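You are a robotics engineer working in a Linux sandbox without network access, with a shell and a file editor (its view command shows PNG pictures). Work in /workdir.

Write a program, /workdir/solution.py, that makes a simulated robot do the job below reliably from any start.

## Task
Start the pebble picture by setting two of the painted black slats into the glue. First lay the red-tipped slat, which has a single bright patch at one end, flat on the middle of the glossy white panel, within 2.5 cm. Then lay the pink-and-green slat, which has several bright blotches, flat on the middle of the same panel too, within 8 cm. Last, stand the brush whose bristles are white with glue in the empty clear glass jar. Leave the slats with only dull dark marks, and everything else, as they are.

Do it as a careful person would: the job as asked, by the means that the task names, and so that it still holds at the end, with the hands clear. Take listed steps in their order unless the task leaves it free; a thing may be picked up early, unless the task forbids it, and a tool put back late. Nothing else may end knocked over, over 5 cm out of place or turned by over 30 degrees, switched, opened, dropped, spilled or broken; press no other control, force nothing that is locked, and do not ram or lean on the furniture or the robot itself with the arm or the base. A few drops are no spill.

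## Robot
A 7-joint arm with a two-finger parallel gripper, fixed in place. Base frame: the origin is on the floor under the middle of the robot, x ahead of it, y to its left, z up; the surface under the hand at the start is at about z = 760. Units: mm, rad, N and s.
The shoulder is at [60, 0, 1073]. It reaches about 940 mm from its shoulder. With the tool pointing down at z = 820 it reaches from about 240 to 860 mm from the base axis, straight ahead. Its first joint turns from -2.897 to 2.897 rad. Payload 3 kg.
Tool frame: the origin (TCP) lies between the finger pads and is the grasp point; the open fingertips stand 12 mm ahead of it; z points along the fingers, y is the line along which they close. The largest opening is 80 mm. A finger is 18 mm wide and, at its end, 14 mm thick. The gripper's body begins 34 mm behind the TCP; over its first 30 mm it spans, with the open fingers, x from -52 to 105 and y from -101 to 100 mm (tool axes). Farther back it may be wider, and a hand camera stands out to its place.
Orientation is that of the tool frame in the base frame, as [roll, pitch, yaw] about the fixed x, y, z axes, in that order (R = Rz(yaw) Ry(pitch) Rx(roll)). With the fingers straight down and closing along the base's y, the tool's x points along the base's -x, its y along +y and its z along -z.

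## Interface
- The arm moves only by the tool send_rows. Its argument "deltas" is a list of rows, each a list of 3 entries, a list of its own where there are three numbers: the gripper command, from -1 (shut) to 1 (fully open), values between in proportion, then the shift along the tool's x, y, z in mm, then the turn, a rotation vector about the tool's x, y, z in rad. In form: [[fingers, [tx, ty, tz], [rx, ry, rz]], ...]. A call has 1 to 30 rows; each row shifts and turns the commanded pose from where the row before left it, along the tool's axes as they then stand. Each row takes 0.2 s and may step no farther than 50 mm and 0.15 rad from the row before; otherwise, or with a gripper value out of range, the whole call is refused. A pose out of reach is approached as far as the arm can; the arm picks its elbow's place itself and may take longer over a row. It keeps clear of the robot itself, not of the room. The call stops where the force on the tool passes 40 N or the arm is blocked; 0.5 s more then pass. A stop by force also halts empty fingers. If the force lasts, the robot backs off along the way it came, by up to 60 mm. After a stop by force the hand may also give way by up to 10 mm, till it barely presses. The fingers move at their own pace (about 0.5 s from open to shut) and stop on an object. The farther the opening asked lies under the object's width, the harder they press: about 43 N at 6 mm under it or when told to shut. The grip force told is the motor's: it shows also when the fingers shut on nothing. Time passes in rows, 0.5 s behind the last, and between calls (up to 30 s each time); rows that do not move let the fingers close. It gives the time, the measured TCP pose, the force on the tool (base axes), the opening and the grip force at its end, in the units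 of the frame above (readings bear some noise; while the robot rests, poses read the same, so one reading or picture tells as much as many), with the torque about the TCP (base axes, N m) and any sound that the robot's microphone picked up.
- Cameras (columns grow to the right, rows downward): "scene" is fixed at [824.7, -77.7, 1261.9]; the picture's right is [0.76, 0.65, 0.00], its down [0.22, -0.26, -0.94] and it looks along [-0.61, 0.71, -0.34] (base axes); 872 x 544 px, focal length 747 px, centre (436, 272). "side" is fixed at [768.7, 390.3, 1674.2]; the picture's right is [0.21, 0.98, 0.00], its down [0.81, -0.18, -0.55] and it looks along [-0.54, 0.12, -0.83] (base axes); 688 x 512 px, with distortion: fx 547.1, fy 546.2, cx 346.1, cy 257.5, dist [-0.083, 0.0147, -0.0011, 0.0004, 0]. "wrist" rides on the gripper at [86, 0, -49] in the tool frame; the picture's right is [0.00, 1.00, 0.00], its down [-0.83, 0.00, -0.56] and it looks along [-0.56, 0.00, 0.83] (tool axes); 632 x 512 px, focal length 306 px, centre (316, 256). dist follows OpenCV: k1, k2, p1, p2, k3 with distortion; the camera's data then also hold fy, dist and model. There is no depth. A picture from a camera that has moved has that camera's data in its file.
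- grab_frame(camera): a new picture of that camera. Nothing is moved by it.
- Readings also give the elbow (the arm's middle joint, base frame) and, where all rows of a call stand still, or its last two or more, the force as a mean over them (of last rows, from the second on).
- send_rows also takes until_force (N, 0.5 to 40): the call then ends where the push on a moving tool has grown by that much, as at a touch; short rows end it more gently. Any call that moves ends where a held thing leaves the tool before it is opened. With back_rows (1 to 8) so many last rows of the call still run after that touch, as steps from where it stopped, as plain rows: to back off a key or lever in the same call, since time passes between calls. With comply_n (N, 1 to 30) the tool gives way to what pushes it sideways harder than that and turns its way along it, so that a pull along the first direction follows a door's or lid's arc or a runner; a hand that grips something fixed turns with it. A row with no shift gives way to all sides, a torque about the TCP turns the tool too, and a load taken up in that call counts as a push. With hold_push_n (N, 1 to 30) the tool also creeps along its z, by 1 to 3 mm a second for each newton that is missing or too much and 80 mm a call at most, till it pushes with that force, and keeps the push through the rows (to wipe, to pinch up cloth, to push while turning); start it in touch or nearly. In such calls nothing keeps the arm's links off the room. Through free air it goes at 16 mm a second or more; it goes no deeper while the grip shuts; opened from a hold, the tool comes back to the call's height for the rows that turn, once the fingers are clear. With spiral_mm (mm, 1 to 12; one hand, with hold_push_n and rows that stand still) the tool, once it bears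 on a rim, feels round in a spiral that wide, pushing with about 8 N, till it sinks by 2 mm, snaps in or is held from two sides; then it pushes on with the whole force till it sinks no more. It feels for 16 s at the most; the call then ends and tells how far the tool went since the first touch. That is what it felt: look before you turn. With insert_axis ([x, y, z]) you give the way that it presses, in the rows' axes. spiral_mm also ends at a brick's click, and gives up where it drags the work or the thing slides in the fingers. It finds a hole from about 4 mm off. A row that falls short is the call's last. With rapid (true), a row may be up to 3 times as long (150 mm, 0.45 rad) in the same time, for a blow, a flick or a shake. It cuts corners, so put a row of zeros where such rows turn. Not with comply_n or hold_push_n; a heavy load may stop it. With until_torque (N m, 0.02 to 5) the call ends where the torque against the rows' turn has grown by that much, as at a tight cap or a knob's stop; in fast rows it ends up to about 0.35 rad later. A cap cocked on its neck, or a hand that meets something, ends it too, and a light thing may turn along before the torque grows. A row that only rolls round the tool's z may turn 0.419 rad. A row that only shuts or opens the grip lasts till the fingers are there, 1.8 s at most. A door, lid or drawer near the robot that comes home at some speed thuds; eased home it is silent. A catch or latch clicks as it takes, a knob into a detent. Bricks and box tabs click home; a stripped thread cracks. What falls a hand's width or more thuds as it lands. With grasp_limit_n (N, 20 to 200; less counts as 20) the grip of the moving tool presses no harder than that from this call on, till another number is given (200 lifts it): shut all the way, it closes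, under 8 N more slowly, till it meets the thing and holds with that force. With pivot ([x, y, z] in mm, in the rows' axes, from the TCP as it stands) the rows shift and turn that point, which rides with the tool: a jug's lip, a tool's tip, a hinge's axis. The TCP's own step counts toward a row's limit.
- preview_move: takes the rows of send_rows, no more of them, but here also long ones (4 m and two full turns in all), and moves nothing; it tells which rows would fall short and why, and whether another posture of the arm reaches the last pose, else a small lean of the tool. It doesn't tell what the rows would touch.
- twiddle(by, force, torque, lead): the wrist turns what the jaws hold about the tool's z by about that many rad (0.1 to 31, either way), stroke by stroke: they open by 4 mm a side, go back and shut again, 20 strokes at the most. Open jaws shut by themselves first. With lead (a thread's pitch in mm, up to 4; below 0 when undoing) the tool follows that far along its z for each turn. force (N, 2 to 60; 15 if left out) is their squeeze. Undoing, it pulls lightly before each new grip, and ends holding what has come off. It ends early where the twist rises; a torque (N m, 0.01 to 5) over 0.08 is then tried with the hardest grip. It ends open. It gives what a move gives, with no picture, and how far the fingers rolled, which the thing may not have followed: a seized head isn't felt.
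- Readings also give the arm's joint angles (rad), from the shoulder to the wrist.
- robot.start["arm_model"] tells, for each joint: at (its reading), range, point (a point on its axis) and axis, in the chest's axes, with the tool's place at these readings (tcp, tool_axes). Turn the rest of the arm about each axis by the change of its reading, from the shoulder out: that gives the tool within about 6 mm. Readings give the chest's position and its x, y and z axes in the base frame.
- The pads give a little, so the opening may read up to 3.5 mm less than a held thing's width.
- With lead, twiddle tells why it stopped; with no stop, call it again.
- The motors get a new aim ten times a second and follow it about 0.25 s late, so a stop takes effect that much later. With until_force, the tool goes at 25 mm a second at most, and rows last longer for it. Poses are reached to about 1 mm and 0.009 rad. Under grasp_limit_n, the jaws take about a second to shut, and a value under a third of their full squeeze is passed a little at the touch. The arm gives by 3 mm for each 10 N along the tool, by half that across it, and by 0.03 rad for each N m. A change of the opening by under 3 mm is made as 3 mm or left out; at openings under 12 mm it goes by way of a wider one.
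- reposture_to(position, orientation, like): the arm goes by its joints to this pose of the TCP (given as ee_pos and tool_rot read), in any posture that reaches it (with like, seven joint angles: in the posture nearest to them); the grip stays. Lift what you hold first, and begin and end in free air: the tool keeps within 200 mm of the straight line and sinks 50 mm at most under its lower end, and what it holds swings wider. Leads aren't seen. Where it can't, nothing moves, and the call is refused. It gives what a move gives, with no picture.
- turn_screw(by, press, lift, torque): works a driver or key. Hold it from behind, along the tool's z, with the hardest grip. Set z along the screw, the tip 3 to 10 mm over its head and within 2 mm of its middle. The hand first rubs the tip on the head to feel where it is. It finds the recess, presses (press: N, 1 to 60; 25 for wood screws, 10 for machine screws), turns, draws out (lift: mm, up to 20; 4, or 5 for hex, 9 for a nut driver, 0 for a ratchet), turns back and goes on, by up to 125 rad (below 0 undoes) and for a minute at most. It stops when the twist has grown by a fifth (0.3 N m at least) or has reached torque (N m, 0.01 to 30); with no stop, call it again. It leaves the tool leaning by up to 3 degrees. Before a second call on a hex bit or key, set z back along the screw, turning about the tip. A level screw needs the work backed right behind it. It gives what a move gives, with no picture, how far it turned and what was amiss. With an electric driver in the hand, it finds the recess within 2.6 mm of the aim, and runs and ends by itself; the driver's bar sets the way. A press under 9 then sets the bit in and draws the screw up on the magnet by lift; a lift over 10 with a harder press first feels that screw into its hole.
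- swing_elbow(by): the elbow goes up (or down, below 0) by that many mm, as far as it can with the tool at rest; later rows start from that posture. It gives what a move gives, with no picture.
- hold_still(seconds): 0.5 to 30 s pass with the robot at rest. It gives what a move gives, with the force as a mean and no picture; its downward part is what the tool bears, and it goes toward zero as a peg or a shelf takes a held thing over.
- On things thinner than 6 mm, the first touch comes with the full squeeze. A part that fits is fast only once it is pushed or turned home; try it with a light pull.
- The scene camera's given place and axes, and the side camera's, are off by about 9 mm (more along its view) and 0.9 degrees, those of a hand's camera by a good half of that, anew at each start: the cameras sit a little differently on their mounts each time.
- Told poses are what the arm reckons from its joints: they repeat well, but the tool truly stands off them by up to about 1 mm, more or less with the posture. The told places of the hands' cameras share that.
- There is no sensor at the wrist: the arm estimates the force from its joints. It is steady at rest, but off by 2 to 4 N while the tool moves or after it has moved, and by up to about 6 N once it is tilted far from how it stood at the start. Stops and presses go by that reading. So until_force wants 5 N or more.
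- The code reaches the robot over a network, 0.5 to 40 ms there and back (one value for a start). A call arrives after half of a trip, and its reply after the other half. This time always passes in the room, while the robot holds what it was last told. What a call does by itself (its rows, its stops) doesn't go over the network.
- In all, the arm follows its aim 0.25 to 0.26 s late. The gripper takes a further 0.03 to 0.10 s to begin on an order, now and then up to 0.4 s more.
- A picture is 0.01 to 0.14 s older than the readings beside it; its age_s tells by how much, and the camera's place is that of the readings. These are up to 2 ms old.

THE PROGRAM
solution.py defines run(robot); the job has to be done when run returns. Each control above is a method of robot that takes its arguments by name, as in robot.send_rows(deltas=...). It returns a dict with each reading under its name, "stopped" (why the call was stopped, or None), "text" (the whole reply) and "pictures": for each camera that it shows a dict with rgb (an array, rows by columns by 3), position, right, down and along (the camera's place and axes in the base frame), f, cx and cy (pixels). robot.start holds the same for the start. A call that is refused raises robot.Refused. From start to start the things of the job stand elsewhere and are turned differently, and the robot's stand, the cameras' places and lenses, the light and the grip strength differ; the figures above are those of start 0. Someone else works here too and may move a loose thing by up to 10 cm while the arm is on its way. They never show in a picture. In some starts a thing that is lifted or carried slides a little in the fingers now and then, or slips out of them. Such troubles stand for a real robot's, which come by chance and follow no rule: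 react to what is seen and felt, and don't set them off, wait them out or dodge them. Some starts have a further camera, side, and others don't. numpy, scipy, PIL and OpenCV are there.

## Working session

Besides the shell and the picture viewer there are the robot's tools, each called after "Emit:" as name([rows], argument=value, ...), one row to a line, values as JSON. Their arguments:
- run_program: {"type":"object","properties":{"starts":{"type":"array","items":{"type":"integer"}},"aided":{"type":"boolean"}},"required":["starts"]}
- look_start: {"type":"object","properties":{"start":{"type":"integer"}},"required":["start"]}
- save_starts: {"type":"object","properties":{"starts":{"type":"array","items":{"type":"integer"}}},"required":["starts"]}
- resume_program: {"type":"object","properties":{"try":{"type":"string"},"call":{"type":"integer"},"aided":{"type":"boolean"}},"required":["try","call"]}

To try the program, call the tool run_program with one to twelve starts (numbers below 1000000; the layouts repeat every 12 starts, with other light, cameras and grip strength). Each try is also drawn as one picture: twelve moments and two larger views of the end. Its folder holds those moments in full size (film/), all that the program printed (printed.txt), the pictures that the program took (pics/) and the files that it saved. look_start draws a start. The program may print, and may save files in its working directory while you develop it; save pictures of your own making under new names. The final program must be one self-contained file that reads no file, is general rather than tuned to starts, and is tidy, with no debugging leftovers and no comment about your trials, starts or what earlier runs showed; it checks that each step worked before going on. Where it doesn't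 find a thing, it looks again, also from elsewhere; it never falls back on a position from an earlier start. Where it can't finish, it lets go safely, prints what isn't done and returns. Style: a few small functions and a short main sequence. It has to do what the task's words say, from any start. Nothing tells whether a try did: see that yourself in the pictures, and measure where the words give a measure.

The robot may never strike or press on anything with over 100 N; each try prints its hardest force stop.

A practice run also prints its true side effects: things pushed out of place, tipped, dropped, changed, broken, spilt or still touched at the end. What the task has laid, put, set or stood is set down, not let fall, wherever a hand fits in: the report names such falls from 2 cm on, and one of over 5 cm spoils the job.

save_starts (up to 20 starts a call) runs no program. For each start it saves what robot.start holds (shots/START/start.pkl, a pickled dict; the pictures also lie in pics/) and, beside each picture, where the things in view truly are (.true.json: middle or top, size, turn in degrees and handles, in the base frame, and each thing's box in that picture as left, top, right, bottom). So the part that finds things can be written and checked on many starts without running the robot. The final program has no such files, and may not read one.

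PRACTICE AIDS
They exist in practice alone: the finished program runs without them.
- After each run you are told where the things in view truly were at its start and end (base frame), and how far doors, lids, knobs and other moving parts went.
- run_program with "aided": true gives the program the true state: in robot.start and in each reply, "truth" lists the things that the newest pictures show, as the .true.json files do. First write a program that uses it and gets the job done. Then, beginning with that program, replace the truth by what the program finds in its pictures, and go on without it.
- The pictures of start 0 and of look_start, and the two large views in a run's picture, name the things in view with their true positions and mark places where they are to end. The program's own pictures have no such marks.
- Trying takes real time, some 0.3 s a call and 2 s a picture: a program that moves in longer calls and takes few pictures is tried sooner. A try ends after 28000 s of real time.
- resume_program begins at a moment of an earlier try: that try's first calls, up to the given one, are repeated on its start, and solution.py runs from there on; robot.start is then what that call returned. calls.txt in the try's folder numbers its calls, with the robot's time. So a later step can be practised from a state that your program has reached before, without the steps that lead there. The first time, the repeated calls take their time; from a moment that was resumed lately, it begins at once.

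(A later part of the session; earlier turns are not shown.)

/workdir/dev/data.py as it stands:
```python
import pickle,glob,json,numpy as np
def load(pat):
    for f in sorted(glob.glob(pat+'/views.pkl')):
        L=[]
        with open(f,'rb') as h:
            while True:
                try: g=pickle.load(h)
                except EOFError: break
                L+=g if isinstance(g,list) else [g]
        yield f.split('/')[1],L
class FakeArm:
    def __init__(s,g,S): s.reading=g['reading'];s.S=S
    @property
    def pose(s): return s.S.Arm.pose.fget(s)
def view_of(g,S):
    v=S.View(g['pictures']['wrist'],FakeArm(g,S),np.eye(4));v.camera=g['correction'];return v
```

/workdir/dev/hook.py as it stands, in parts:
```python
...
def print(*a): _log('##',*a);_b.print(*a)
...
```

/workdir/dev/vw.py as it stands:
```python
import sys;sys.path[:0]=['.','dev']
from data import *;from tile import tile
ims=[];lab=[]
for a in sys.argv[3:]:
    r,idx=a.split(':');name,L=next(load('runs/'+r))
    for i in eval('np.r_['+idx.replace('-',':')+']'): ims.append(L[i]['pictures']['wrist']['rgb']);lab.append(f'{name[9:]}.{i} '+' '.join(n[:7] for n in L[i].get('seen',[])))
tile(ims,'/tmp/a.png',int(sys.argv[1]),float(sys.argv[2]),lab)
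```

```bash
cd /workdir; head -60 runs/010_start52/trace.txt | cut -c1-260; grep -c REFUSED runs/00[89]*/trace.txt runs/010*/trace.txt
```

```text
REFUSED reposture_to it found no way there; nothing moved
1 send 30 7.5 [-301.5, 476.9, 1120.9] w 80.0 F [2, 0, 1] q [0.2, -0.8, 1.7, 1.6, 0.4, 1.6, -1.4]   
2 send 4 8.9 [-321.2, 492.1, 1118.8] w 80.0 F [2, 1, 0] q [0.3, -0.7, 1.7, 1.6, 0.3, 1.3, -1.7]   
REFUSED reposture_to it found no way there; nothing moved
3 send 1 9.6 [-321.5, 491.8, 1118.6] w 80.0 F [2, 0, 0] q [0.3, -0.7, 1.7, 1.6, 0.3, 1.3, -1.7]   
4 look 0  pads 2 [3.4, 4.8, 8.9]
REFUSED reposture_to it found no way there; nothing moved
5 send 5 14.0 [-188.7, 569.6, 1118.6] w 80.0 F [2, 0, 2] q [0.0, -1.0, 1.5, 1.6, 0.6, 1.4, -1.9]   
REFUSED reposture_to it found no way there; nothing moved
6 send 1 14.7 [-187.9, 571.0, 1118.7] w 80.0 F [2, -1, 1] q [0.0, -1.0, 1.5, 1.6, 0.6, 1.4, -1.9]   
7 look 1  pink-an(1,-5) pads 2 [3.4, 4.8, 8.9]
REFUSED reposture_to it found no way there; nothing moved
8 send 5 18.2 [-148.4, 586.8, 1118.2] w 80.0 F [2, 0, 1] q [-0.1, -1.3, 1.3, 1.6, 0.9, 1.6, -2.0]   SHORT
REFUSED reposture_to it found no way there; nothing moved
9 send 4 19.0 [-147.5, 587.7, 1118.1] w 80.0 F [1, 0, 1] q [-0.1, -1.3, 1.3, 1.6, 0.9, 1.6, -2.0]   SHORT
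10 look 2  brownb[70,708] pink-an(0,-5) pads 2 [3.5, 4.7, 8.9]
REFUSED reposture_to it found no way there; nothing moved
11 send 8 22.2 [-147.5, 587.7, 1118.1] w 80.0 F [1, 0, 1] q [-0.1, -1.3, 1.3, 1.6, 0.9, 1.6, -2.0]   SHORT
REFUSED reposture_to it found no way there; nothing moved
12 send 8 23.0 [-147.5, 587.7, 1118.1] w 80.0 F [1, 0, 1] q [-0.1, -1.3, 1.3, 1.6, 0.9, 1.6, -2.0]   SHORT
13 look 3  brownb[68,708] pink-an(0,-5) pads 2 [3.5, 4.7, 8.9]
REFUSED reposture_to it found no way there; nothing moved
14 send 13 25.9 [-147.5, 587.7, 1118.1] w 80.0 F [1, 0, 1] q [-0.1, -1.3, 1.3, 1.6, 0.9, 1.6, -2.0]   SHORT
REFUSED reposture_to it found no way there; nothing moved
15 send 13 26.6 [-147.5, 587.7, 1118.1] w 80.0 F [1, 0, 1] q [-0.1, -1.3, 1.3, 1.6, 0.9, 1.6, -2.0]   SHORT
16 look 4  brownb[68,708] pink-an(0,-5) pads 2 [3.5, 4.7, 8.9]
REFUSED reposture_to it found no way there; nothing moved
17 send 17 28.9 [-147.5, 587.7, 1118.1] w 80.0 F [1, 0, 1] q [-0.1, -1.3, 1.3, 1.6, 0.9, 1.6, -2.0]   SHORT
REFUSED reposture_to it found no way there; nothing moved
18 send 17 29.6 [-147.5, 587.7, 1118.1] w 80.0 F [1, 0, 1] q [-0.1, -1.3, 1.3, 1.6, 0.9, 1.6, -2.0]   SHORT
19 look 5  brownb[68,708] pink-an(0,-5) pads 2 [3.5, 4.7, 8.9]
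REFUSED reposture_to it found no way there; nothing moved
20 send 11 34.7 [-430.5, 380.8, 1119.1] w 80.0 F [2, 0, 1] q [0.5, -1.3, 1.3, 1.6, 0.9, 1.6, -2.1]   
REFUSED reposture_to it found no way there; nothing moved
21 send 1 35.4 [-431.6, 381.9, 1118.1] w 80.0 F [1, -1, 1] q [0.5, -1.3, 1.3, 1.6, 0.9, 1.6, -2.1]   
22 look 6  pads 2 [3.5, 4.7, 8.9]
23 repo 0 41.6 [-510.7, 248.6, 1118.0] w 80.0 F [2, 0, 1] q [2.8, 0.3, 0.1, 1.6, -0.5, 1.4, -1.2]   
24 look 7  pads 2 [3.5, 4.7, 8.9]
25 repo 0 43.9 [-554.6, 98.2, 1118.0] w 80.0 F [2, 0, 0] q [2.8, 0.3, 0.3, 1.6, -0.5, 1.4, -1.2]   
26 look 8  pads 2 [3.5, 4.7, 8.9]
REFUSED reposture_to it found no way there; nothing moved
27 send 30 46.2 [-508.6, 254.9, 1118.2] w 80.0 F [2, -1, 2] q [2.7, 0.3, 0.2, 1.6, -0.5, 1.4, -1.2]   SHORT
28 send 30 47.2 [-497.2, 278.0, 1118.4] w 80.0 F [2, -1, 1] q [2.8, 0.3, -0.0, 1.6, -0.4, 1.4, -1.2]   SHORT
29 send 30 48.0 [-497.1, 278.1, 1118.3] w 80.0 F [2, -1, 1] q [2.8, 0.3, -0.0, 1.6, -0.4, 1.4, -1.2]   SHORT
30 send 18 48.7 [-497.1, 278.0, 1118.3] w 80.0 F [2, -1, 1] q [2.8, 0.3, -0.0, 1.6, -0.4, 1.4, -1.2]   SHORT
REFUSED reposture_to it found no way there; nothing moved
31 send 30 49.5 [-497.1, 278.0, 1118.3] w 80.0 F [2, -1, 1] q [2.8, 0.3, -0.0, 1.6, -0.4, 1.4, -1.2]   SHORT
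32 send 30 50.2 [-497.1, 278.0, 1118.3] w 80.0 F [2, -1, 1] q [2.8, 0.3, -0.0, 1.6, -0.4, 1.4, -1.2]   SHORT
33 send 30 50.9 [-497.1, 278.0, 1118.3] w 80.0 F [2, -1, 1] q [2.8, 0.3, -0.0, 1.6, -0.4, 1.4, -1.2]   SHORT
34 send 12 51.7 [-497.1, 278.0, 1118.3] w 80.0 F [2, -1, 1] q [2.8, 0.3, -0.0, 1.6, -0.4, 1.4, -1.2]   SHORT
35 look 9  pads 2 [3.5, 4.7, 8.9]
REFUSED reposture_to it found no way there; nothing moved
36 send 30 53.5 [-497.1, 278.0, 1118.3] w 80.0 F [2, -1, 1] q [2.8, 0.3, -0.0, 1.6, -0.4, 1.4, -1.2]   SHORT
37 send 30 54.2 [-497.1, 278.0, 1118.3] w 80.0 F [2, -1, 1] q [2.8, 0.3, -0.0, 1.6, -0.4, 1.4, -1.2]   SHORT
38 send 30 54.9 [-497.1, 278.0, 1118.3] w 80.0 F [2, -1, 1] q [2.8, 0.3, -0.0, 1.6, -0.4, 1.4, -1.2]   SHORT
39 send 8 55.7 [-497.1, 278.0, 1118.3] w 80.0 F [2, -1, 1] q [2.8, 0.3, -0.0, 1.6, -0.4, 1.4, -1.2]   SHORT
REFUSED reposture_to it found no way there; nothing moved
40 send 30 56.5 [-497.1, 278.0, 1118.3] w 80.0 F [2, -1, 1] q [2.8, 0.3, -0.0, 1.6, -0.4, 1.4, -1.2]   SHORT
41 send 30 57.2 [-497.1, 278.0, 1118.3] w 80.0 F [2, -1, 1] q [2.8, 0.3, -0.0, 1.6, -0.4, 1.4, -1.2]   SHORT
42 send 30 57.9 [-497.1, 278.0, 1118.3] w 80.0 F [2, -1, 1] q [2.8, 0.3, -0.0, 1.6, -0.4, 1.4, -1.2]   SHORT
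runs/008_start36/trace.txt:0
runs/008_start39/trace.txt:0
runs/009_start37/trace.txt:0
runs/009_start38/trace.txt:0
runs/009_start39/trace.txt:0
runs/009_start40/trace.txt:0
runs/009_start41/trace.txt:0
runs/009_start42/trace.txt:0
runs/009_start43/trace.txt:0
runs/009_start44/trace.txt:0
runs/009_start45/trace.txt:0
runs/009_start46/trace.txt:0
runs/009_start47/trace.txt:0
runs/010_start48/trace.txt:0
runs/010_start50/trace.txt:0
runs/010_start52/trace.txt:58
runs/010_start55/trace.txt:161
runs/010_start56/trace.txt:0
```

```bash
cd /workdir; python3 - <<'E'
import pickle,glob,json,numpy as np
for d in sorted(glob.glob('shots/*'),key=lambda s:int(s.split('/')[1])):
    g=pickle.load(open(d+'/start.pkl','rb'))
    p=np.array(g['ee_pos'])
    T={}
    for f in glob.glob(d+'/**/*.true.json',recursive=True):
        j=json.load(open(f))
        L=j if isinstance(j,list) else j.get('things',j.get('truth'))
        for t in L:
            if t['name'] in('red-tipped slat','pink-and-green slat','glued panel','glue brush','rinsing jar'):
                c=t.get('centre',t.get('top'));T[t['name'][:6]]=(round(np.degrees(np.arctan2(c[1],c[0]-60))),round(np.hypot(c[0]-60,c[1])))
    print(d,round(np.degrees(np.arctan2(p[1],p[0]-60))),p.round(),np.round(g['joint angles'],1),T)
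E
```

```text
shots/0 97 [  -3.  520. 1072.] [ 0.4 -0.2  1.3  2.1  0.3  1.1  1.5] {'red-ti': (77, 747), 'glued ': (68, 763), 'pink-a': (83, 761), 'glue b': (55, 817), 'rinsin': (67, 530)}
shots/1 102 [ -20.  374. 1158.] [ 1.2 -0.6  0.5  2.4  0.3  1.4  1.5] {'red-ti': (83, 759), 'glued ': (72, 745), 'pink-a': (88, 733), 'glue b': (65, 876), 'rinsin': (31, 662)}
shots/2 91 [  51.  456. 1146.] [ 1.1 -0.4  0.5  2.2  0.2  1.3  1.4] {'red-ti': (82, 761), 'glued ': (70, 728), 'pink-a': (86, 730), 'glue b': (56, 764), 'rinsin': (65, 493)}
shots/3 112 [-104.  400. 1073.] [ 1.8 -0.4  0.2  2.4  0.1  1.1  1.9] {'red-ti': (84, 765), 'glued ': (71, 844), 'pink-a': (90, 737), 'glue b': (71, 551), 'rinsin': (47, 514)}
shots/4 36 [ 466.  290. 1110.] [ 0.6 -0.2  0.   2.2  0.   1.2  0.6] {'red-ti': (86, 720), 'glued ': (75, 731), 'pink-a': (93, 728), 'glue b': (64, 864), 'rinsin': (61, 545)}
shots/5 43 [ 406.  326. 1163.] [ 0.7 -0.3  0.   2.1  0.   1.3  0.8] {'red-ti': (77, 719), 'glued ': (67, 859), 'pink-a': (84, 720), 'glue b': (53, 706), 'rinsin': (42, 552)}
shots/6 75 [ 153.  341. 1105.] [ 1.3 -0.6  0.   2.6  0.   1.2  1.3] {'red-ti': (86, 704), 'glued ': (75, 731), 'pink-a': (92, 705), 'glue b': (59, 604), 'rinsin': (41, 539)}
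shots/7 101 [ -13.  384. 1130.] [ 1.1 -0.6  0.5  2.4  0.3  1.3  1.5] {'red-ti': (84, 742), 'glued ': (72, 745), 'pink-a': (88, 733), 'glue b': (57, 741), 'rinsin': (46, 576)}
shots/8 -1 [ 493.   -7. 1135.] [-0.  -0.4  0.   2.3 -0.   1.2 -0. ] {'red-ti': (31, 728), 'glued ': (20, 702), 'pink-a': (35, 781), 'glue b': (10, 612), 'rinsin': (52, 456)}
shots/9 -8 [ 476.  -60. 1098.] [-0.1 -0.4 -0.   2.4 -0.   1.1 -0.1] {'red-ti': (-12, 707), 'glued ': (-25, 808), 'pink-a': (-4, 665), 'glue b': (-31, 570), 'rinsin': (-26, 421)}
shots/10 49 [ 332.  312. 1127.] [ 0.8 -0.4  0.   2.4  0.   1.2  0.8] {'red-ti': (29, 742), 'glued ': (18, 707), 'pink-a': (39, 762), 'glue b': (2, 689), 'rinsin': (25, 416)}
shots/11 55 [ 360.  429. 1082.] [ 1.  -0.1  0.   2.1  0.   1.1  1. ] {'red-ti': (80, 814), 'glued ': (68, 901), 'pink-a': (84, 786), 'glue b': (58, 718), 'rinsin': (47, 622)}
shots/12 96 [   6.  504. 1127.] [ 0.6 -0.3  1.   2.1  0.3  1.2  1.5] {'red-ti': (77, 747), 'glued ': (68, 763), 'pink-a': (83, 761), 'glue b': (55, 817), 'rinsin': (67, 530)}
shots/13 58 [ 299.  382. 1121.] [ 1.1 -0.3 -0.1  2.3 -0.   1.2  1. ] {'red-ti': (83, 759), 'glued ': (72, 745), 'pink-a': (88, 733), 'glue b': (65, 876), 'rinsin': (31, 662)}
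shots/14 89 [  68.  385. 1101.] [ 1.2 -0.5  0.3  2.5  0.2  1.2  1.4] {'red-ti': (82, 761), 'glued ': (70, 728), 'pink-a': (86, 730), 'glue b': (56, 764), 'rinsin': (65, 493)}
shots/15 82 [ 126.  470. 1082.] [ 1.3 -0.2  0.1  2.3  0.   1.1  1.4] {'red-ti': (84, 765), 'glued ': (71, 844), 'pink-a': (90, 737), 'glue b': (71, 551), 'rinsin': (47, 514)}
shots/16 108 [ -84.  443. 1160.] [ 1.4 -0.3  0.5  2.2  0.2  1.3  1.8] {'red-ti': (86, 720), 'glued ': (75, 731), 'pink-a': (93, 728), 'glue b': (64, 864), 'rinsin': (61, 545)}
shots/17 24 [ 445.  170. 1096.] [ 0.4 -0.4  0.   2.4  0.   1.1  0.4] {'red-ti': (77, 719), 'glued ': (67, 859), 'pink-a': (84, 720), 'glue b': (53, 706), 'rinsin': (42, 552)}
shots/18 107 [ -85.  477. 1156.] [ 1.  -0.3  0.8  2.1  0.2  1.3  1.7] {'red-ti': (86, 704), 'glued ': (75, 731), 'pink-a': (92, 705), 'glue b': (59, 604), 'rinsin': (41, 539)}
shots/19 53 [ 327.  358. 1125.] [ 0.9 -0.3  0.   2.3  0.   1.2  0.9] {'red-ti': (84, 742), 'glued ': (72, 745), 'pink-a': (88, 733), 'glue b': (57, 741), 'rinsin': (46, 576)}
```

```bash
cd /workdir; grep -n -B1 -A1 REFUSED runs/010_start55/trace.txt | cut -c1-200 | head -70; head -3 runs/010_start52/calls.txt; head -30 runs/010_start55/trace.txt | cut -c1-220
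```

```text
68-59 look 19  glassj(-2,-2) gluebr(2,-2) pads 2 [1.4, 0.0, -5.3]
69:REFUSED reposture_to it found no way there; nothing moved
70-60 send 27 97.4 [-242.0, 545.0, 1115.6] w 80.0 F [-1, 1, 0] q [1.8, 0.3, 0.5, 1.6, -0.6, 1.4, -1.2]   
71:REFUSED reposture_to it found no way there; nothing moved
72-61 send 1 98.2 [-241.1, 544.9, 1118.4] w 80.0 F [0, 2, -1] q [1.8, 0.3, 0.5, 1.6, -0.6, 1.4, -1.2]   
--
75-64 look 21  pads 2 [1.4, 0.0, -5.3]
76:REFUSED reposture_to it found no way there; nothing moved
77-65 send 30 109.8 [-192.3, 567.9, 1119.1] w 80.0 F [-1, 1, 0] q [1.6, 0.3, 0.6, 1.6, -0.6, 1.4, -1.2]   
78-66 send 6 112.2 [-364.5, 452.8, 1118.8] w 80.0 F [2, 0, -1] q [1.6, 0.4, 1.1, 1.6, -0.8, 1.6, -1.0]   
79:REFUSED reposture_to it found no way there; nothing moved
80-67 send 1 113.0 [-366.9, 453.4, 1119.2] w 80.0 F [0, 1, -1] q [1.6, 0.4, 1.1, 1.6, -0.8, 1.5, -1.0]   
81-68 look 22  pads 2 [1.4, 0.0, -5.3]
82:REFUSED reposture_to it found no way there; nothing moved
83-69 send 5 114.9 [-466.2, 334.0, 1117.8] w 80.0 F [0, 0, -2] q [1.7, 0.8, 1.4, 1.6, -1.1, 1.8, -0.9]   
84:REFUSED reposture_to it found no way there; nothing moved
85-70 send 1 115.7 [-465.1, 333.2, 1119.1] w 80.0 F [-1, 2, 0] q [1.7, 0.7, 1.5, 1.6, -1.1, 1.8, -0.9]   
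86-71 look 23  pads 2 [1.4, 0.0, -5.3]
87:REFUSED reposture_to it found no way there; nothing moved
88-72 send 5 117.4 [-515.3, 238.3, 1117.7] w 80.0 F [0, 1, 1] q [1.9, 1.0, 1.6, 1.5, -1.3, 2.0, -0.8]   SHORT
89:REFUSED reposture_to it found no way there; nothing moved
90-73 send 2 118.1 [-515.2, 238.4, 1117.8] w 80.0 F [0, 1, 1] q [1.9, 1.0, 1.6, 1.5, -1.3, 2.0, -0.9]   SHORT
--
107-90 look 32  pads 2 [1.4, -0.0, -5.2]
108:REFUSED reposture_to it found no way there; nothing moved
109-91 send 30 155.5 [-56.3, 691.5, 1065.8] w 80.0 F [1, 2, 0] q [1.1, 0.7, 0.8, 1.3, -0.0, 1.3, 1.5]   
110-92 send 11 158.4 [-393.5, 534.9, 1065.8] w 80.0 F [0, 2, 0] q [1.6, 0.7, 0.9, 1.3, -0.1, 1.3, 1.6]   
111:REFUSED reposture_to it found no way there; nothing moved
112-93 send 1 159.2 [-392.6, 537.3, 1068.5] w 80.0 F [0, 5, 0] q [1.5, 0.7, 0.9, 1.3, -0.1, 1.3, 1.5]   
113-94 look 33  pads 2 [1.4, -0.0, -5.2]
114:REFUSED reposture_to it found no way there; nothing moved
115-95 send 6 161.3 [-511.9, 408.5, 1068.3] w 80.0 F [2, 2, 0] q [1.8, 0.8, 1.0, 1.3, -0.2, 1.3, 1.6]   
116:REFUSED reposture_to it found no way there; nothing moved
117-96 send 1 162.1 [-510.9, 409.4, 1068.1] w 80.0 F [1, 3, 2] q [1.8, 0.8, 1.0, 1.3, -0.2, 1.3, 1.6]   
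118-97 look 34  pads 2 [1.4, -0.0, -5.2]
119:REFUSED reposture_to it found no way there; nothing moved
120-98 send 6 164.7 [-594.7, 254.1, 1068.6] w 80.0 F [1, 4, -1] q [1.9, 1.0, 1.4, 1.3, -0.6, 1.4, 1.8]   
121:REFUSED reposture_to it found no way there; nothing moved
122-99 send 1 165.5 [-594.6, 254.4, 1068.4] w 80.0 F [1, 3, 1] q [1.9, 1.0, 1.4, 1.3, -0.6, 1.4, 1.8]   
--
139-116 look 43  pads 2 [1.4, 0.1, -5.4]
140:REFUSED reposture_to it found no way there; nothing moved
141-117 send 28 199.1 [-213.7, 399.8, 1087.4] w 80.0 F [2, 4, 3] q [1.5, -0.2, 0.5, 2.2, 0.5, 1.3, 1.1]   
--
145-121 look 45  pads 2 [1.4, 0.1, -5.4]
146:REFUSED reposture_to it found no way there; nothing moved
147-122 send 30 212.6 [-167.7, 425.2, 1091.7] w 80.0 F [0, 3, 1] q [0.9, -0.2, 0.9, 2.2, 0.6, 1.3, 1.0]   
148-123 send 5 215.7 [-244.6, 374.3, 1091.5] w 80.0 F [2, 4, 0] q [2.5, -0.2, -0.4, 2.2, 0.4, 1.2, 1.2]   SHORT
149:REFUSED reposture_to it found no way there; nothing moved
150-124 send 3 216.5 [-244.1, 374.4, 1091.5] w 80.0 F [2, 3, 0] q [2.5, -0.2, -0.4, 2.2, 0.4, 1.2, 1.2]   SHORT
--
170-143 look 55  glassj(-1,-3) gluebr(1,-2) gluedp(0,-1) pads 2 [1.4, 0.0, -5.3]
171:REFUSED reposture_to it found no way there; nothing moved
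172-144 send 23 249.2 [-242.7, 547.2, 1119.6] w 80.0 F [0, 1, 0] q [1.8, 0.3, 0.4, 1.6, -0.6, 1.4, -1.2]   
173:REFUSED reposture_to it found no way there; nothing moved
174-145 send 1 250.0 [-241.2, 545.2, 1118.4] w 80.0 F [-1, 1, 0] q [1.8, 0.3, 0.4, 1.6, -0.6, 1.4, -1.2]   
--
177-148 look 57  glassj(-2,-2) gluebr(2,-1) pads 2 [1.4, 0.1, -5.3]
178:REFUSED reposture_to it found no way there; nothing moved
179-149 send 30 261.6 [-313.0, 497.2, 1118.4] w 80.0 F [1, 2, 1] q [1.7, 0.3, 0.7, 1.6, -0.6, 1.5, -1.1]   
180-150 send 2 263.1 [-365.3, 453.6, 1119.2] w 80.0 F [-1, 1, 0] q [1.6, 0.4, 1.0, 1.6, -0.8, 1.5, -1.0]   
181:REFUSED reposture_to it found no way there; nothing moved
182-151 send 1 263.8 [-367.1, 452.9, 1118.2] w 80.0 F [-2, 0, 0] q [1.6, 0.4, 1.0, 1.6, -0.8, 1.5, -1.1]   
--
185-154 look 59  pads 2 [1.4, 0.1, -5.3]
186:REFUSED reposture_to it found no way there; nothing moved
187-155 send 30 276.5 [-185.7, 570.0, 1117.2] w 80.0 F [1, 1, -2] q [1.7, 0.3, 0.5, 1.6, -0.6, 1.4, -1.2]   
188-156 send 11 279.9 [-466.1, 330.4, 1118.3] w 80.0 F [1, 2, -1] q [1.7, 0.8, 1.5, 1.6, -1.1, 1.8, -0.9]   
189:REFUSED reposture_to it found no way there; nothing moved
190-157 send 1 280.7 [-465.9, 333.3, 1118.3] w 80.0 F [-1, 2, -1] q [1.7, 0.8, 1.5, 1.6, -1.1, 1.8, -0.9]   
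1 7.5 s send_rows
2 8.9 s send_rows
3 9.6 s send_rows
1 repo 0 4.4 [56.4, 622.4, 1118.7] w 80.0 F [0, 0, -1] q [1.7, 0.3, 0.0, 1.6, -0.5, 1.4, -1.2]   
2 look 0  brownb[116,707] gluedp(-1,-3) pink-an(-1,-1) red-tip(0,-0) pads 2 [0.8, 1.0, -5.2]
3 repo 0 7.1 [211.3, 603.5, 1119.2] w 80.0 F [0, 2, 1] q [1.6, 0.3, -0.2, 1.6, -0.4, 1.4, -1.3]   
4 look 1  brownb[114,706] gluedp(0,0) pink-an(-2,-0) red-tip(-1,0) pads 2 [1.5, 0.8, -4.7]
5 repo 0 10.0 [-99.3, 601.9, 1118.2] w 80.0 F [0, 1, -1] q [1.9, 0.3, 0.0, 1.6, -0.5, 1.4, -1.2]   
6 look 2  brownb[114,709] pink-an(2,-0) red-tip(3,-0) pads 2 [1.7, 0.7, -4.6]
7 repo 0 14.1 [354.2, 549.1, 1118.4] w 80.0 F [0, 2, 0] q [1.5, 0.3, -0.3, 1.6, -0.4, 1.4, -1.3]   
8 look 3  brownb[114,709] glassj(5,-2) gluebr(2,-3) pink-an(1,-1) red-tip(2,-0) pads 2 [1.2, 0.3, -4.5]
9 repo 0 16.6 [233.1, 702.2, 1048.1] w 80.0 F [0, 1, 0] q [1.7, 0.7, -0.4, 1.2, -0.2, 1.3, -1.4]   
10 look 4  brownb[112,707] gluedp(0,2) red-tip(0,2) pads 2 [1.0, 0.6, -4.4]
PLAN red-tip cost 6.6 hand [84.0, 752.0, 782.0, 184.0, 0.0] off 10.0 skew -0 open 33 end [72.0, 754.0, 782.0, 200.0, 0.0]
11 repo 0 20.5 [137.0, 748.0, 1000.0] w 80.0 F [1, 1, 0] q [1.5, 0.7, -0.0, 1.2, 0.0, 1.3, -0.1]   
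12 look 5  brownb[116,734] gluedp(14,-2) pink-an(2,-0) red-tip(2,-0) pads 2 [1.8, 0.4, -5.2]
13 send 4 22.4 [136.6, 749.1, 890.8] w 80.0 F [0, 2, 2] q [1.5, 0.8, -0.0, 1.3, 0.0, 1.0, -0.1]   
14 look 6  pink-an(2,1) red-tip(2,1) pads 2 [1.7, 0.3, -5.2]
   TRUTH red-t [152.0, 687.0, 772.0] -3.0 0
15 send 9 27.1 [138.1, 749.9, 800.7] w 32.6 F [0, 1, 0] q [1.5, 1.0, -0.0, 1.2, -0.0, 0.9, -0.1]   
16 send 1 27.8 [137.8, 750.2, 802.5] w 32.6 F [1, 2, -1] q [1.5, 1.0, 0.0, 1.2, -0.0, 0.9, -0.1]   
17 send 14 29.9 [138.5, 750.5, 787.9] w 32.6 F [1, 3, 3] q [1.5, 1.0, 0.0, 1.2, -0.0, 0.9, -0.1] stopped in row 8: the force on the tool changed by as much a  
18 send 1 30.7 [138.4, 750.5, 789.9] w 32.6 F [2, 2, 0] q [1.5, 1.0, 0.0, 1.2, -0.0, 0.9, -0.1]   
19 send 3 32.0 [138.5, 750.5, 790.0] w 0.0 F [2, 2, 0] q [1.5, 1.0, 0.0, 1.2, -0.0, 0.9, -0.1]   
## Setback with the red-tipped slat: the fingers missed it.
20 send 3 33.3 [138.5, 750.5, 790.0] w 12.0 F [2, 2, 0] q [1.5, 1.0, 0.0, 1.2, -0.0, 0.9, -0.1]   
21 send 3 34.5 [137.8, 750.4, 889.7] w 12.0 F [1, 2, 0] q [1.5, 0.9, 0.0, 1.2, -0.0, 1.0, -0.1]   
22 send 4 35.8 [138.0, 750.6, 1000.7] w 12.0 F [1, 4, -2] q [1.4, 0.8, 0.0, 1.1, -0.0, 1.3, -0.1]   
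23 send 3 37.4 [138.1, 750.7, 1000.4] w 80.0 F [1, 2, -1] q [1.4, 0.8, 0.0, 1.1, -0.0, 1.3, -0.1]   
24 repo 0 40.0 [231.6, 701.7, 1048.9] w 80.0 F [-2, 3, 0] q [1.7, 0.7, -0.4, 1.2, -0.2, 1.3, -1.4]   
25 look 7  brownb[116,707] gluedp(2,0) red-tip(2,-0) pads 2 [1.7, 0.2, -5.2]
PLAN red-tip cost 5.2 hand [82.0, 696.0, 782.0, 185.0, 0.0] off 0.0 skew -0 open 38 end [72.0, 747.0, 782.0, 200.0, 0.0]
26 repo 0 43.3 [152.3, 689.3, 1000.2] w 80.0 F [1, 4, -2] q [1.4, 0.5, -0.0, 1.5, 0.0, 1.1, -0.1]   
```

View /workdir/start0/pics/000_scene.png

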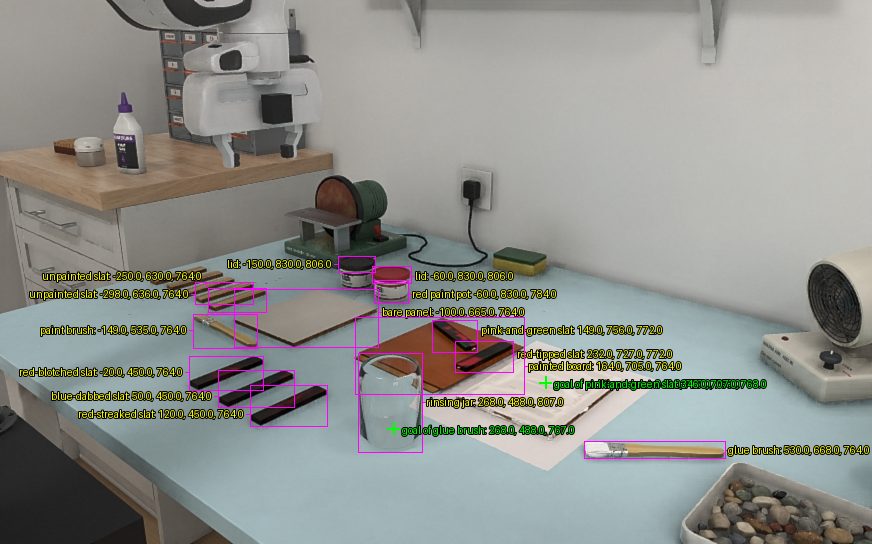

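Emit:
save_starts(starts=[52,100,101,102,103,104,105,106,107,108,109,110,111,112,113,114,115,116,117,118])

```text
shots/52: start.pkl, pics/000_scene.true.json, pics/000_wrist.true.json, pics/000_side.true.json
shots/100: start.pkl, pics/000_scene.true.json, pics/000_wrist.true.json, pics/000_side.true.json
shots/101: start.pkl, pics/000_scene.true.json, pics/000_wrist.true.json, pics/000_side.true.json
shots/102: start.pkl, pics/000_scene.true.json, pics/000_wrist.true.json, pics/000_side.true.json
shots/103: start.pkl, pics/000_scene.true.json, pics/000_wrist.true.json, pics/000_side.true.json
shots/104: start.pkl, pics/000_scene.true.json, pics/000_wrist.true.json, pics/000_side.true.json
shots/105: start.pkl, pics/000_scene.true.json, pics/000_wrist.true.json, pics/000_side.true.json
shots/106: start.pkl, pics/000_scene.true.json, pics/000_wrist.true.json, pics/000_side.true.json
shots/107: start.pkl, pics/000_scene.true.json, pics/000_wrist.true.json, pics/000_side.true.json
shots/108: start.pkl, pics/000_scene.true.json, pics/000_wrist.true.json, pics/000_side.true.json
shots/109: start.pkl, pics/000_scene.true.json, pics/000_wrist.true.json, pics/000_side.true.json
shots/110: start.pkl, pics/000_scene.true.json, pics/000_wrist.true.json, pics/000_side.true.json
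shots/111: start.pkl, pics/000_scene.true.json, pics/000_wrist.true.json, pics/000_side.true.json
shots/112: start.pkl, pics/000_scene.true.json, pics/000_wrist.true.json, pics/000_side.true.json
shots/113: start.pkl, pics/000_scene.true.json, pics/000_wrist.true.json, pics/000_side.true.json
shots/114: start.pkl, pics/000_scene.true.json, pics/000_wrist.true.json, pics/000_side.true.json
shots/115: start.pkl, pics/000_scene.true.json, pics/000_wrist.true.json, pics/000_side.true.json
shots/116: start.pkl, pics/000_scene.true.json, pics/000_wrist.true.json, pics/000_side.true.json
shots/117: start.pkl, pics/000_scene.true.json, pics/000_wrist.true.json, pics/000_side.true.json
shots/118: start.pkl, pics/000_scene.true.json, pics/000_wrist.true.json, pics/000_side.true.json
```

Emit:
save_starts(starts=[120,121,122,123,124,125,126,127,132,133,134,135,136,137,138,139,144,145,146,147])

```text
shots/120: start.pkl, pics/000_scene.true.json, pics/000_wrist.true.json, pics/000_side.true.json
shots/121: start.pkl, pics/000_scene.true.json, pics/000_wrist.true.json, pics/000_side.true.json
shots/122: start.pkl, pics/000_scene.true.json, pics/000_wrist.true.json, pics/000_side.true.json
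shots/123: start.pkl, pics/000_scene.true.json, pics/000_wrist.true.json, pics/000_side.true.json
shots/124: start.pkl, pics/000_scene.true.json, pics/000_wrist.true.json, pics/000_side.true.json
shots/125: start.pkl, pics/000_scene.true.json, pics/000_wrist.true.json, pics/000_side.true.json
shots/126: start.pkl, pics/000_scene.true.json, pics/000_wrist.true.json, pics/000_side.true.json
shots/127: start.pkl, pics/000_scene.true.json, pics/000_wrist.true.json, pics/000_side.true.json
shots/132: start.pkl, pics/000_scene.true.json, pics/000_wrist.true.json, pics/000_side.true.json
shots/133: start.pkl, pics/000_scene.true.json, pics/000_wrist.true.json, pics/000_side.true.json
shots/134: start.pkl, pics/000_scene.true.json, pics/000_wrist.true.json, pics/000_side.true.json
shots/135: start.pkl, pics/000_scene.true.json, pics/000_wrist.true.json, pics/000_side.true.json
shots/136: start.pkl, pics/000_scene.true.json, pics/000_wrist.true.json, pics/000_side.true.json
shots/137: start.pkl, pics/000_scene.true.json, pics/000_wrist.true.json, pics/000_side.true.json
shots/138: start.pkl, pics/000_scene.true.json, pics/000_wrist.true.json, pics/000_side.true.json
shots/139: start.pkl, pics/000_scene.true.json, pics/000_wrist.true.json, pics/000_side.true.json
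shots/144: start.pkl, pics/000_scene.true.json, pics/000_wrist.true.json, pics/000_side.true.json
shots/145: start.pkl, pics/000_scene.true.json, pics/000_wrist.true.json, pics/000_side.true.json
shots/146: start.pkl, pics/000_scene.true.json, pics/000_wrist.true.json, pics/000_side.true.json
shots/147: start.pkl, pics/000_scene.true.json, pics/000_wrist.true.json, pics/000_side.true.json
```

```bash
cd /workdir; python3 - <<'E'
import pickle,glob,json,numpy as np
R=[]
for d in sorted(glob.glob('shots/*'),key=lambda s:int(s.split('/')[1])):
    g=pickle.load(open(d+'/start.pkl','rb'))
    p=np.array(g['ee_pos']);n=int(d[6:])
    R.append((round(np.degrees(np.arctan2(p[1],p[0]-60))),n,n%12,p.round().tolist(),np.round(g['joint angles'],1).tolist()))
R.sort()
for r in R[:5]+R[-14:]: print(r)
print([ (r[0],r[2]) for r in R])
E
```

```text
(-28, 117, 9, [445.0, -206.0, 1097.0], [-0.1, -0.4, -0.3, 2.4, -0.1, 1.1, -0.4])
(-14, 106, 10, [387.0, -81.0, 1068.0], [-0.2, -0.7, -0.0, 2.7, -0.0, 1.1, -0.2])
(-11, 105, 9, [449.0, -77.0, 1158.0], [-0.2, -0.5, -0.0, 2.4, -0.0, 1.3, -0.2])
(-8, 9, 9, [476.0, -60.0, 1098.0], [-0.1, -0.4, -0.0, 2.4, -0.0, 1.1, -0.1])
(-1, 8, 8, [493.0, -7.0, 1135.0], [-0.0, -0.4, 0.0, 2.3, -0.0, 1.2, -0.0])
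(97, 0, 0, [-3.0, 520.0, 1072.0], [0.4, -0.2, 1.3, 2.1, 0.3, 1.1, 1.5])
(101, 7, 7, [-13.0, 384.0, 1130.0], [1.1, -0.6, 0.5, 2.4, 0.3, 1.3, 1.5])
(102, 1, 1, [-20.0, 374.0, 1158.0], [1.2, -0.6, 0.5, 2.4, 0.3, 1.4, 1.5])
(107, 18, 6, [-85.0, 477.0, 1156.0], [1.0, -0.3, 0.8, 2.1, 0.2, 1.3, 1.7])
(108, 16, 4, [-84.0, 443.0, 1160.0], [1.4, -0.3, 0.5, 2.2, 0.2, 1.3, 1.8])
(109, 102, 6, [-76.0, 399.0, 1091.0], [1.5, -0.4, 0.4, 2.4, 0.2, 1.1, 1.8])
(111, 113, 5, [-111.0, 452.0, 1118.0], [1.4, -0.3, 0.5, 2.2, 0.1, 1.2, 1.8])
(111, 125, 5, [-117.0, 471.0, 1113.0], [1.1, -0.2, 0.7, 2.1, 0.2, 1.2, 1.8])
(112, 3, 3, [-104.0, 400.0, 1073.0], [1.8, -0.4, 0.2, 2.4, 0.1, 1.1, 1.9])
(117, 136, 4, [-175.0, 452.0, 1082.0], [2.0, -0.1, 0.1, 2.2, 0.0, 1.1, 2.0])
(118, 124, 4, [-187.0, 473.0, 1094.0], [1.5, -0.1, 0.6, 2.1, 0.0, 1.1, 2.0])
(118, 133, 1, [-126.0, 355.0, 1176.0], [1.0, -0.8, 0.8, 2.3, 0.5, 1.5, 1.6])
(118, 135, 3, [-186.0, 462.0, 1087.0], [2.0, -0.1, 0.1, 2.1, 0.0, 1.1, 2.1])
(123, 52, 4, [-163.0, 349.0, 1137.0], [1.1, -0.7, 0.8, 2.3, 0.5, 1.4, 1.7])
[(-28, 9), (-14, 10), (-11, 9), (-8, 9), (-1, 8), (9, 8), (20, 5), (24, 5), (25, 1), (31, 10), (34, 7), (36, 4), (36, 4), (37, 0), (40, 1), (43, 5), (49, 10), (50, 0), (51, 3), (52, 7), (53, 7), (53, 3), (55, 11), (57, 8), (58, 1), (61, 2), (63, 6), (69, 6), (73, 11), (75, 6), (75, 2), (78, 0), (78, 2), (79, 7), (79, 6), (79, 7), (82, 3), (82, 2), (84, 5), (86, 4), (89, 2), (90, 3), (91, 2), (93, 1), (95, 0), (96, 0), (97, 0), (101, 7), (102, 1), (107, 6), (108, 4), (109, 6), (111, 5), (111, 5), (112, 3), (117, 4), (118, 4), (118, 1), (118, 3), (123, 4)]
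```

```bash
cd /workdir; sed -n 30,67p runs/010_start55/trace.txt | cut -c1-200; python3 dev/vw.py 3 0.8 010_start55:10-16
```

```text
26 repo 0 43.3 [152.3, 689.3, 1000.2] w 80.0 F [1, 4, -2] q [1.4, 0.5, -0.0, 1.5, 0.0, 1.1, -0.1]   
27 look 8  brownb[116,707] gluedp(0,-3) pink-an(1,-1) red-tip(2,-1) pads 2 [1.6, 0.2, -5.2]
28 send 4 45.2 [153.0, 690.4, 890.2] w 80.0 F [1, 1, 2] q [1.4, 0.7, 0.0, 1.6, -0.0, 0.9, -0.1]   
29 look 9  brownb[114,707] pink-an(2,-0) red-tip(2,-0) pads 2 [1.5, 0.1, -5.2]
30 send 9 49.7 [152.4, 689.5, 802.1] w 38.4 F [1, 2, -1] q [1.4, 0.8, 0.0, 1.6, -0.0, 0.8, -0.1]   
31 send 14 52.5 [152.4, 689.5, 780.0] w 38.4 F [2, 1, 1] q [1.4, 0.8, 0.0, 1.6, -0.0, 0.7, -0.1] stopped in row 11: the force on the tool changed by as much   
32 send 1 53.2 [152.6, 689.6, 782.3] w 38.4 F [1, 2, 2] q [1.4, 0.8, 0.0, 1.6, -0.0, 0.7, -0.1]   
33 send 3 54.5 [152.7, 689.6, 782.2] w 20.5 F [1, 2, 1] q [1.4, 0.8, 0.0, 1.6, -0.0, 0.7, -0.1]   
   TRUTH red-t [152.0, 687.0, 802.0] -3.0 0
34 send 1 55.4 [152.2, 689.2, 812.2] w 20.5 F [1, 3, 1] q [1.4, 0.8, 0.0, 1.6, -0.0, 0.8, -0.1]   
   TRUTH red-t [219.0, 701.0, 802.0] -1.0 1
35 send 2 56.3 [219.0, 702.7, 811.4] w 20.5 F [0, 2, -1] q [1.3, 0.9, 0.0, 1.4, -0.0, 0.8, -0.2]   
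   TRUTH red-t [208.0, 701.0, 769.0] -180.0 154
36 send 3 57.7 [220.0, 702.0, 811.6] w 44.5 F [2, 1, 1] q [1.3, 0.9, 0.0, 1.5, -0.0, 0.8, -0.2]   
SABOTAGE red-tipped slat 5.344551085061841
## Setback with the red-tipped slat: dropped by the test.
37 send 3 58.8 [220.1, 702.1, 889.4] w 44.5 F [0, 1, -1] q [1.3, 0.7, 0.0, 1.5, -0.0, 0.9, -0.2]   
38 send 4 60.1 [219.9, 702.3, 1000.3] w 44.5 F [0, 1, 0] q [1.3, 0.6, 0.1, 1.4, -0.0, 1.2, -0.2]   
39 send 3 61.5 [220.0, 702.4, 1000.6] w 80.0 F [-2, 2, 0] q [1.3, 0.6, 0.1, 1.4, -0.0, 1.2, -0.2]   
40 repo 0 63.8 [237.6, 700.4, 1048.9] w 80.0 F [-1, 1, 1] q [1.7, 0.7, -0.4, 1.2, -0.2, 1.3, -1.4]   
41 look 10  brownb[116,707] gluedp(0,-1) pads 2 [1.5, 0.1, -5.2]
42 repo 0 65.5 [164.9, 715.1, 1048.1] w 80.0 F [1, 1, 1] q [1.8, 0.7, -0.4, 1.2, -0.2, 1.3, -1.4]   
43 look 11  brownb[116,709] gluedp(0,-1) pink-an(1,-0) pads 2 [1.5, 0.1, -5.1]
44 repo 0 67.6 [140.9, 607.3, 1088.2] w 80.0 F [-2, -1, -1] q [1.7, 0.2, -0.2, 1.7, -0.4, 1.3, -1.2]   
45 look 12  brownb[114,709] gluedp(-1,-1) pink-an(1,-0) pads 2 [1.5, 0.1, -5.2]
46 repo 0 72.4 [275.0, 689.6, 1018.0] w 80.0 F [1, 4, 0] q [0.9, 0.7, 0.4, 1.3, 0.2, 1.3, 1.4]   
47 look 13  brownb[114,707] gluebr(-1,-1) gluedp(-3,-1) pink-an(1,-0) pads 2 [1.4, 0.0, -5.2]
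48 repo 0 77.4 [210.2, 604.2, 1119.1] w 80.0 F [-2, 0, 0] q [1.5, 0.3, -0.1, 1.6, -0.4, 1.4, -1.3]   
49 look 14  brownb[114,707] gluedp(-1,-1) pink-an(0,-0) pads 2 [1.5, 0.0, -5.2]
50 repo 0 79.2 [56.3, 622.4, 1118.4] w 80.0 F [0, 0, 1] q [1.7, 0.3, 0.1, 1.6, -0.5, 1.4, -1.2]   
51 look 15  brownb[114,707] gluedp(-1,-1) pink-an(1,-0) pads 2 [1.5, 0.0, -5.2]
52 repo 0 81.9 [354.1, 549.0, 1118.2] w 80.0 F [0, 2, 0] q [1.4, 0.3, -0.2, 1.6, -0.4, 1.4, -1.3]   
53 look 16  brownb[114,707] glassj(3,-2) gluebr(-1,-1) gluedp(-6,-1) pink-an(1,-1) pads 2 [1.5, 0.0, -5.3]
54 repo 0 85.1 [-96.9, 602.4, 1118.6] w 80.0 F [-3, 2, -1] q [1.9, 0.3, 0.0, 1.6, -0.4, 1.4, -1.2]   
55 look 17  brownb[116,709] pink-an(1,-1) pads 2 [1.6, -0.0, -5.2]
56 repo 0 88.5 [480.8, 458.4, 1118.5] w 80.0 F [0, 1, 0] q [1.1, 0.3, -0.2, 1.6, -0.4, 1.4, -1.3]   
57 look 18  glassj(-0,-3) gluebr(1,-2) gluedp(0,-3) pads 2 [1.5, -0.0, -5.3]
58 repo 0 91.0 [581.4, 339.7, 1118.8] w 80.0 F [0, 1, 1] q [1.0, 0.3, -0.3, 1.6, -0.4, 1.4, -1.3]   
```

View /tmp/a.png

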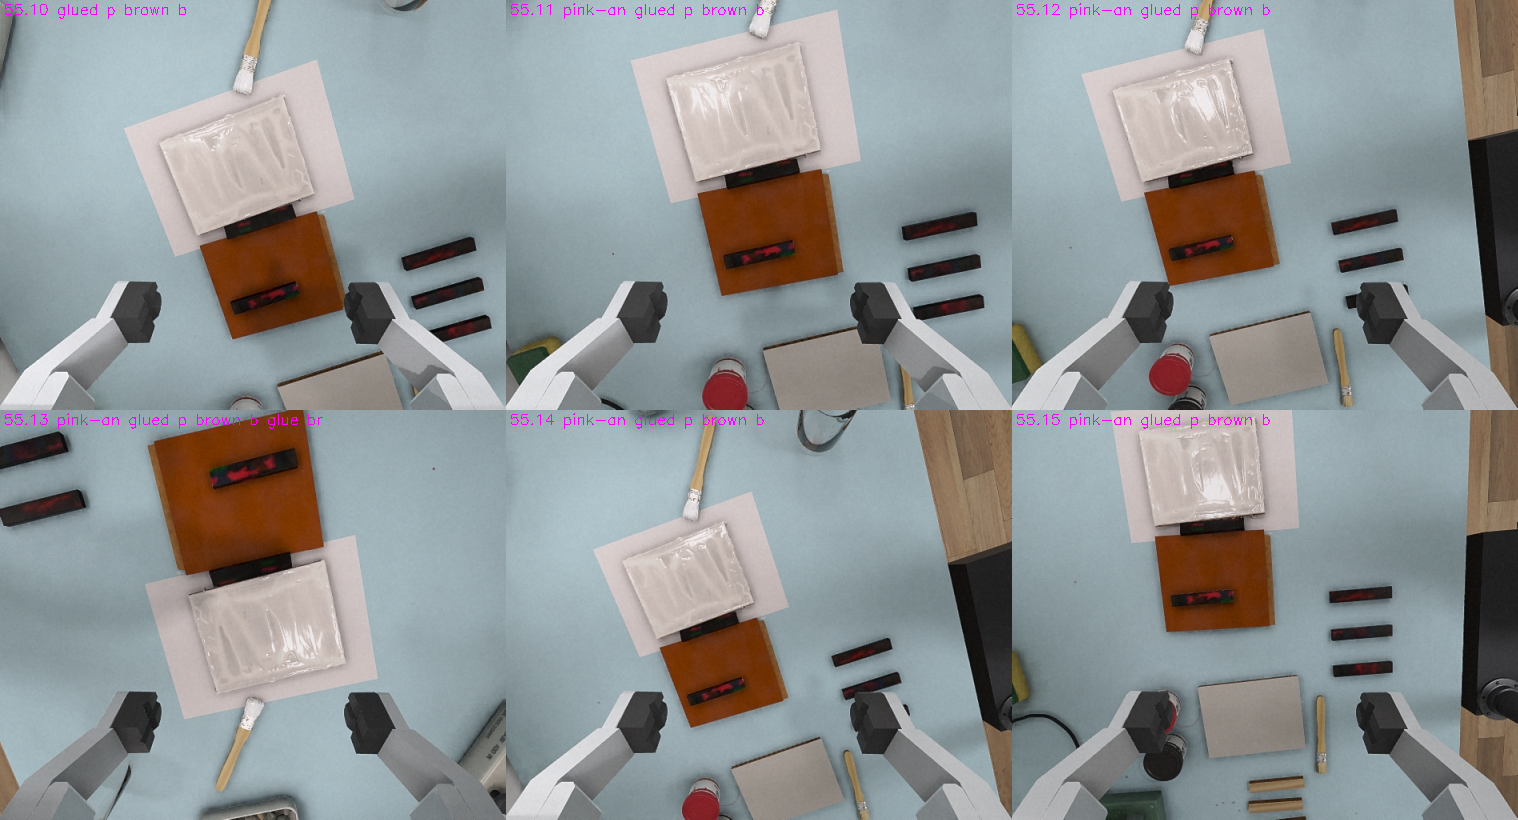

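```bash
cd /workdir; grep -nE "TRUTH|##|SABOT|PLAN|look" runs/010_start48/trace.txt | cut -c1-170 | sed -n 5,140p
```

```text
9:8 look 3  brownb[166,706] gluedp(2,-3) pink-an(-1,-1) red-tip(1,-1) pads 2 [-2.0, -2.4, 3.1]
11:10 look 4  brownb[164,707] pink-an(1,-0) red-tip(1,0) pads 2 [-1.8, -2.5, 3.1]
16:   TRUTH red-t [232.0, 727.0, 802.0] -2.0 0
18:   TRUTH red-t [261.0, 725.0, 802.0] -1.0 0
20:   TRUTH red-t [272.0, 724.0, 772.0] 3.0 0
22:SABOTAGE red-tipped slat 12.260640602714519
23:## Setback with the red-tipped slat: dropped by the test.
28:22 look 5  brownb[164,707] glassj(-1,2) gluedp(-2,-5) pink-an(0,0) red-tip(1,2) pads 2 [-1.7, -2.4, 3.2]
29:PLAN red-tip cost 81.2 hand [75.0, 793.0, 784.0, 378.0, 20.0] off 40.0 skew 0 open 25 end [65.0, 779.0, 784.0, 294.0, 20.0]
31:24 look 6  brownb[161,704] gluedp(-1,-1) pink-an(2,3) pads 2 [-1.9, -2.8, 3.0]
33:26 look 7  pink-an(2,3) pads 2 [-1.9, -2.8, 3.0]
34:## Setback with the red-tipped slat: it is no longer where it was.
37:29 look 8  brownb[162,706] glassj(-0,0) gluedp(-2,-3) pink-an(2,2) red-tip(0,3) pads 2 [-1.9, -2.8, 3.0]
38:PLAN red-tip cost 84.6 hand [75.0, 791.0, 784.0, 378.0, 20.0] off 40.0 skew 0 open 25 end [65.0, 778.0, 784.0, 294.0, 20.0]
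40:31 look 9  brownb[162,704] gluedp(-1,-1) pink-an(0,3) pads 2 [-2.0, -2.9, 2.9]
42:33 look 10  pink-an(2,2) pads 2 [-1.9, -2.9, 3.0]
43:## Setback with the red-tipped slat: it is no longer where it was.
46:36 look 11  brownb[162,706] glassj(-0,-1) gluedp(-2,-3) pink-an(2,2) red-tip(0,3) pads 2 [-1.9, -2.8, 2.9]
47:PLAN red-tip cost 84.6 hand [75.0, 791.0, 784.0, 378.0, 20.0] off 40.0 skew 0 open 25 end [65.0, 778.0, 784.0, 294.0, 20.0]
49:38 look 12  brownb[162,706] gluedp(-1,-1) pink-an(2,2) pads 2 [-1.9, -2.8, 2.9]
51:40 look 13  pink-an(2,3) pads 2 [-1.9, -2.8, 3.0]
52:## Setback with the red-tipped slat: it is no longer where it was.
55:43 look 14  brownb[162,706] glassj(-0,-1) gluedp(-2,-3) pink-an(1,2) red-tip(0,2) pads 2 [-1.9, -2.8, 3.0]
56:PLAN red-tip cost 87.2 hand [75.0, 782.0, 785.0, 73.0, 30.0] off 30.0 skew 55 open 67 end [70.0, 762.0, 785.0, 89.0, 30.0]
58:45 look 15  brownb[162,706] gluedp(-2,-3) pink-an(1,2) red-tip(-1,2) pads 2 [-1.9, -2.9, 3.0]
60:47 look 16  brownb[162,706] pink-an(2,2) pads 2 [-1.9, -2.8, 3.0]
65:   TRUTH red-t [292.0, 740.0, 774.0] 60.0 7
66:   TRUTH glued [353.0, 722.0, 768.0] 7.0 None
67:   TRUTH pink- [139.0, 752.0, 772.0] 70.0 0
69:   TRUTH red-t [292.0, 740.0, 803.0] 60.0 7
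71:   TRUTH red-t [346.0, 707.0, 806.0] 70.0 7
73:   TRUTH red-t [347.0, 707.0, 788.0] 71.0 6
75:   TRUTH red-t [347.0, 707.0, 773.0] 69.0 4
82:62 look 17  glassj(-1,1) gluedp(-3,3) red-tip(0,2) pads 2 [-1.9, -2.8, 3.1]
84:64 look 18  glassj(-1,-0) gluedp(-3,3) red-tip(2,1) pads 2 [-2.0, -2.6, 3.3]
86:66 look 19  brownb[152,701] gluedp(-1,1) pink-an(1,1) red-tip(1,-0) pads 2 [-2.0, -2.6, 3.3]
87:PLAN pink-an cost 16.6 hand [84.0, 756.0, 782.0, 256.0, 0.0] off 0.0 skew -0 open 38 end [67.0, 717.0, 782.0, 272.0, 0.0]
89:68 look 20  brownb[152,701] pink-an(1,1) pads 2 [-2.5, -2.7, 2.7]
91:70 look 21  brownb[152,702] pink-an(2,0) pads 2 [-3.0, -3.1, 2.1]
97:   TRUTH pink- [139.0, 752.0, 802.0] 70.0 0
99:   TRUTH pink- [276.0, 698.0, 802.0] 69.0 0
101:   TRUTH pink- [277.0, 698.0, 772.0] 69.0 0
103:SABOTAGE pink-and-green slat 5.7021261487819075
104:## Setback with the pink-and-green slat: dropped by the test.
109:83 look 22  brownb[152,699] glassj(2,1) gluedp(0,1) pink-an(1,0) red-tip(1,-0) pads 2 [-3.0, -3.1, 2.2]
110:PLAN pink-an cost 17.9 hand [74.0, 732.0, 782.0, 286.0, 0.0] off 20.0 skew -20 open 39 end [69.0, 717.0, 782.0, 271.0, 0.0]
112:85 look 23  brownb[152,701] pink-an(2,-1) pads 2 [-3.0, -3.2, 1.9]
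114:87 look 24  brownb[152,702] pink-an(2,-1) pads 2 [-3.1, -3.3, 1.9]
118:   TRUTH red-t [349.0, 719.0, 772.0] -5.0 0
119:   TRUTH pink- [277.0, 706.0, 772.0] 91.0 0
121:   TRUTH pink- [276.0, 706.0, 809.0] 91.0 0
123:   TRUTH pink- [339.0, 661.0, 809.0] 71.0 0
125:   TRUTH pink- [340.0, 662.0, 793.0] 70.0 1
127:   TRUTH pink- [340.0, 661.0, 786.0] 70.0 0
129:   TRUTH pink- [339.0, 658.0, 776.0] 70.0 25
135:101 look 25  brownb[152,699] glassj(3,0) gluedp(-0,2) pink-an(0,0) red-tip(0,1) pads 2 [-3.0, -3.3, 2.0]
137:103 look 26  glassj(0,0) gluedp(-0,2) red-tip(3,3) pads 2 [-3.3, -3.3, 2.5]
138:## The job is not done: test ends.
```

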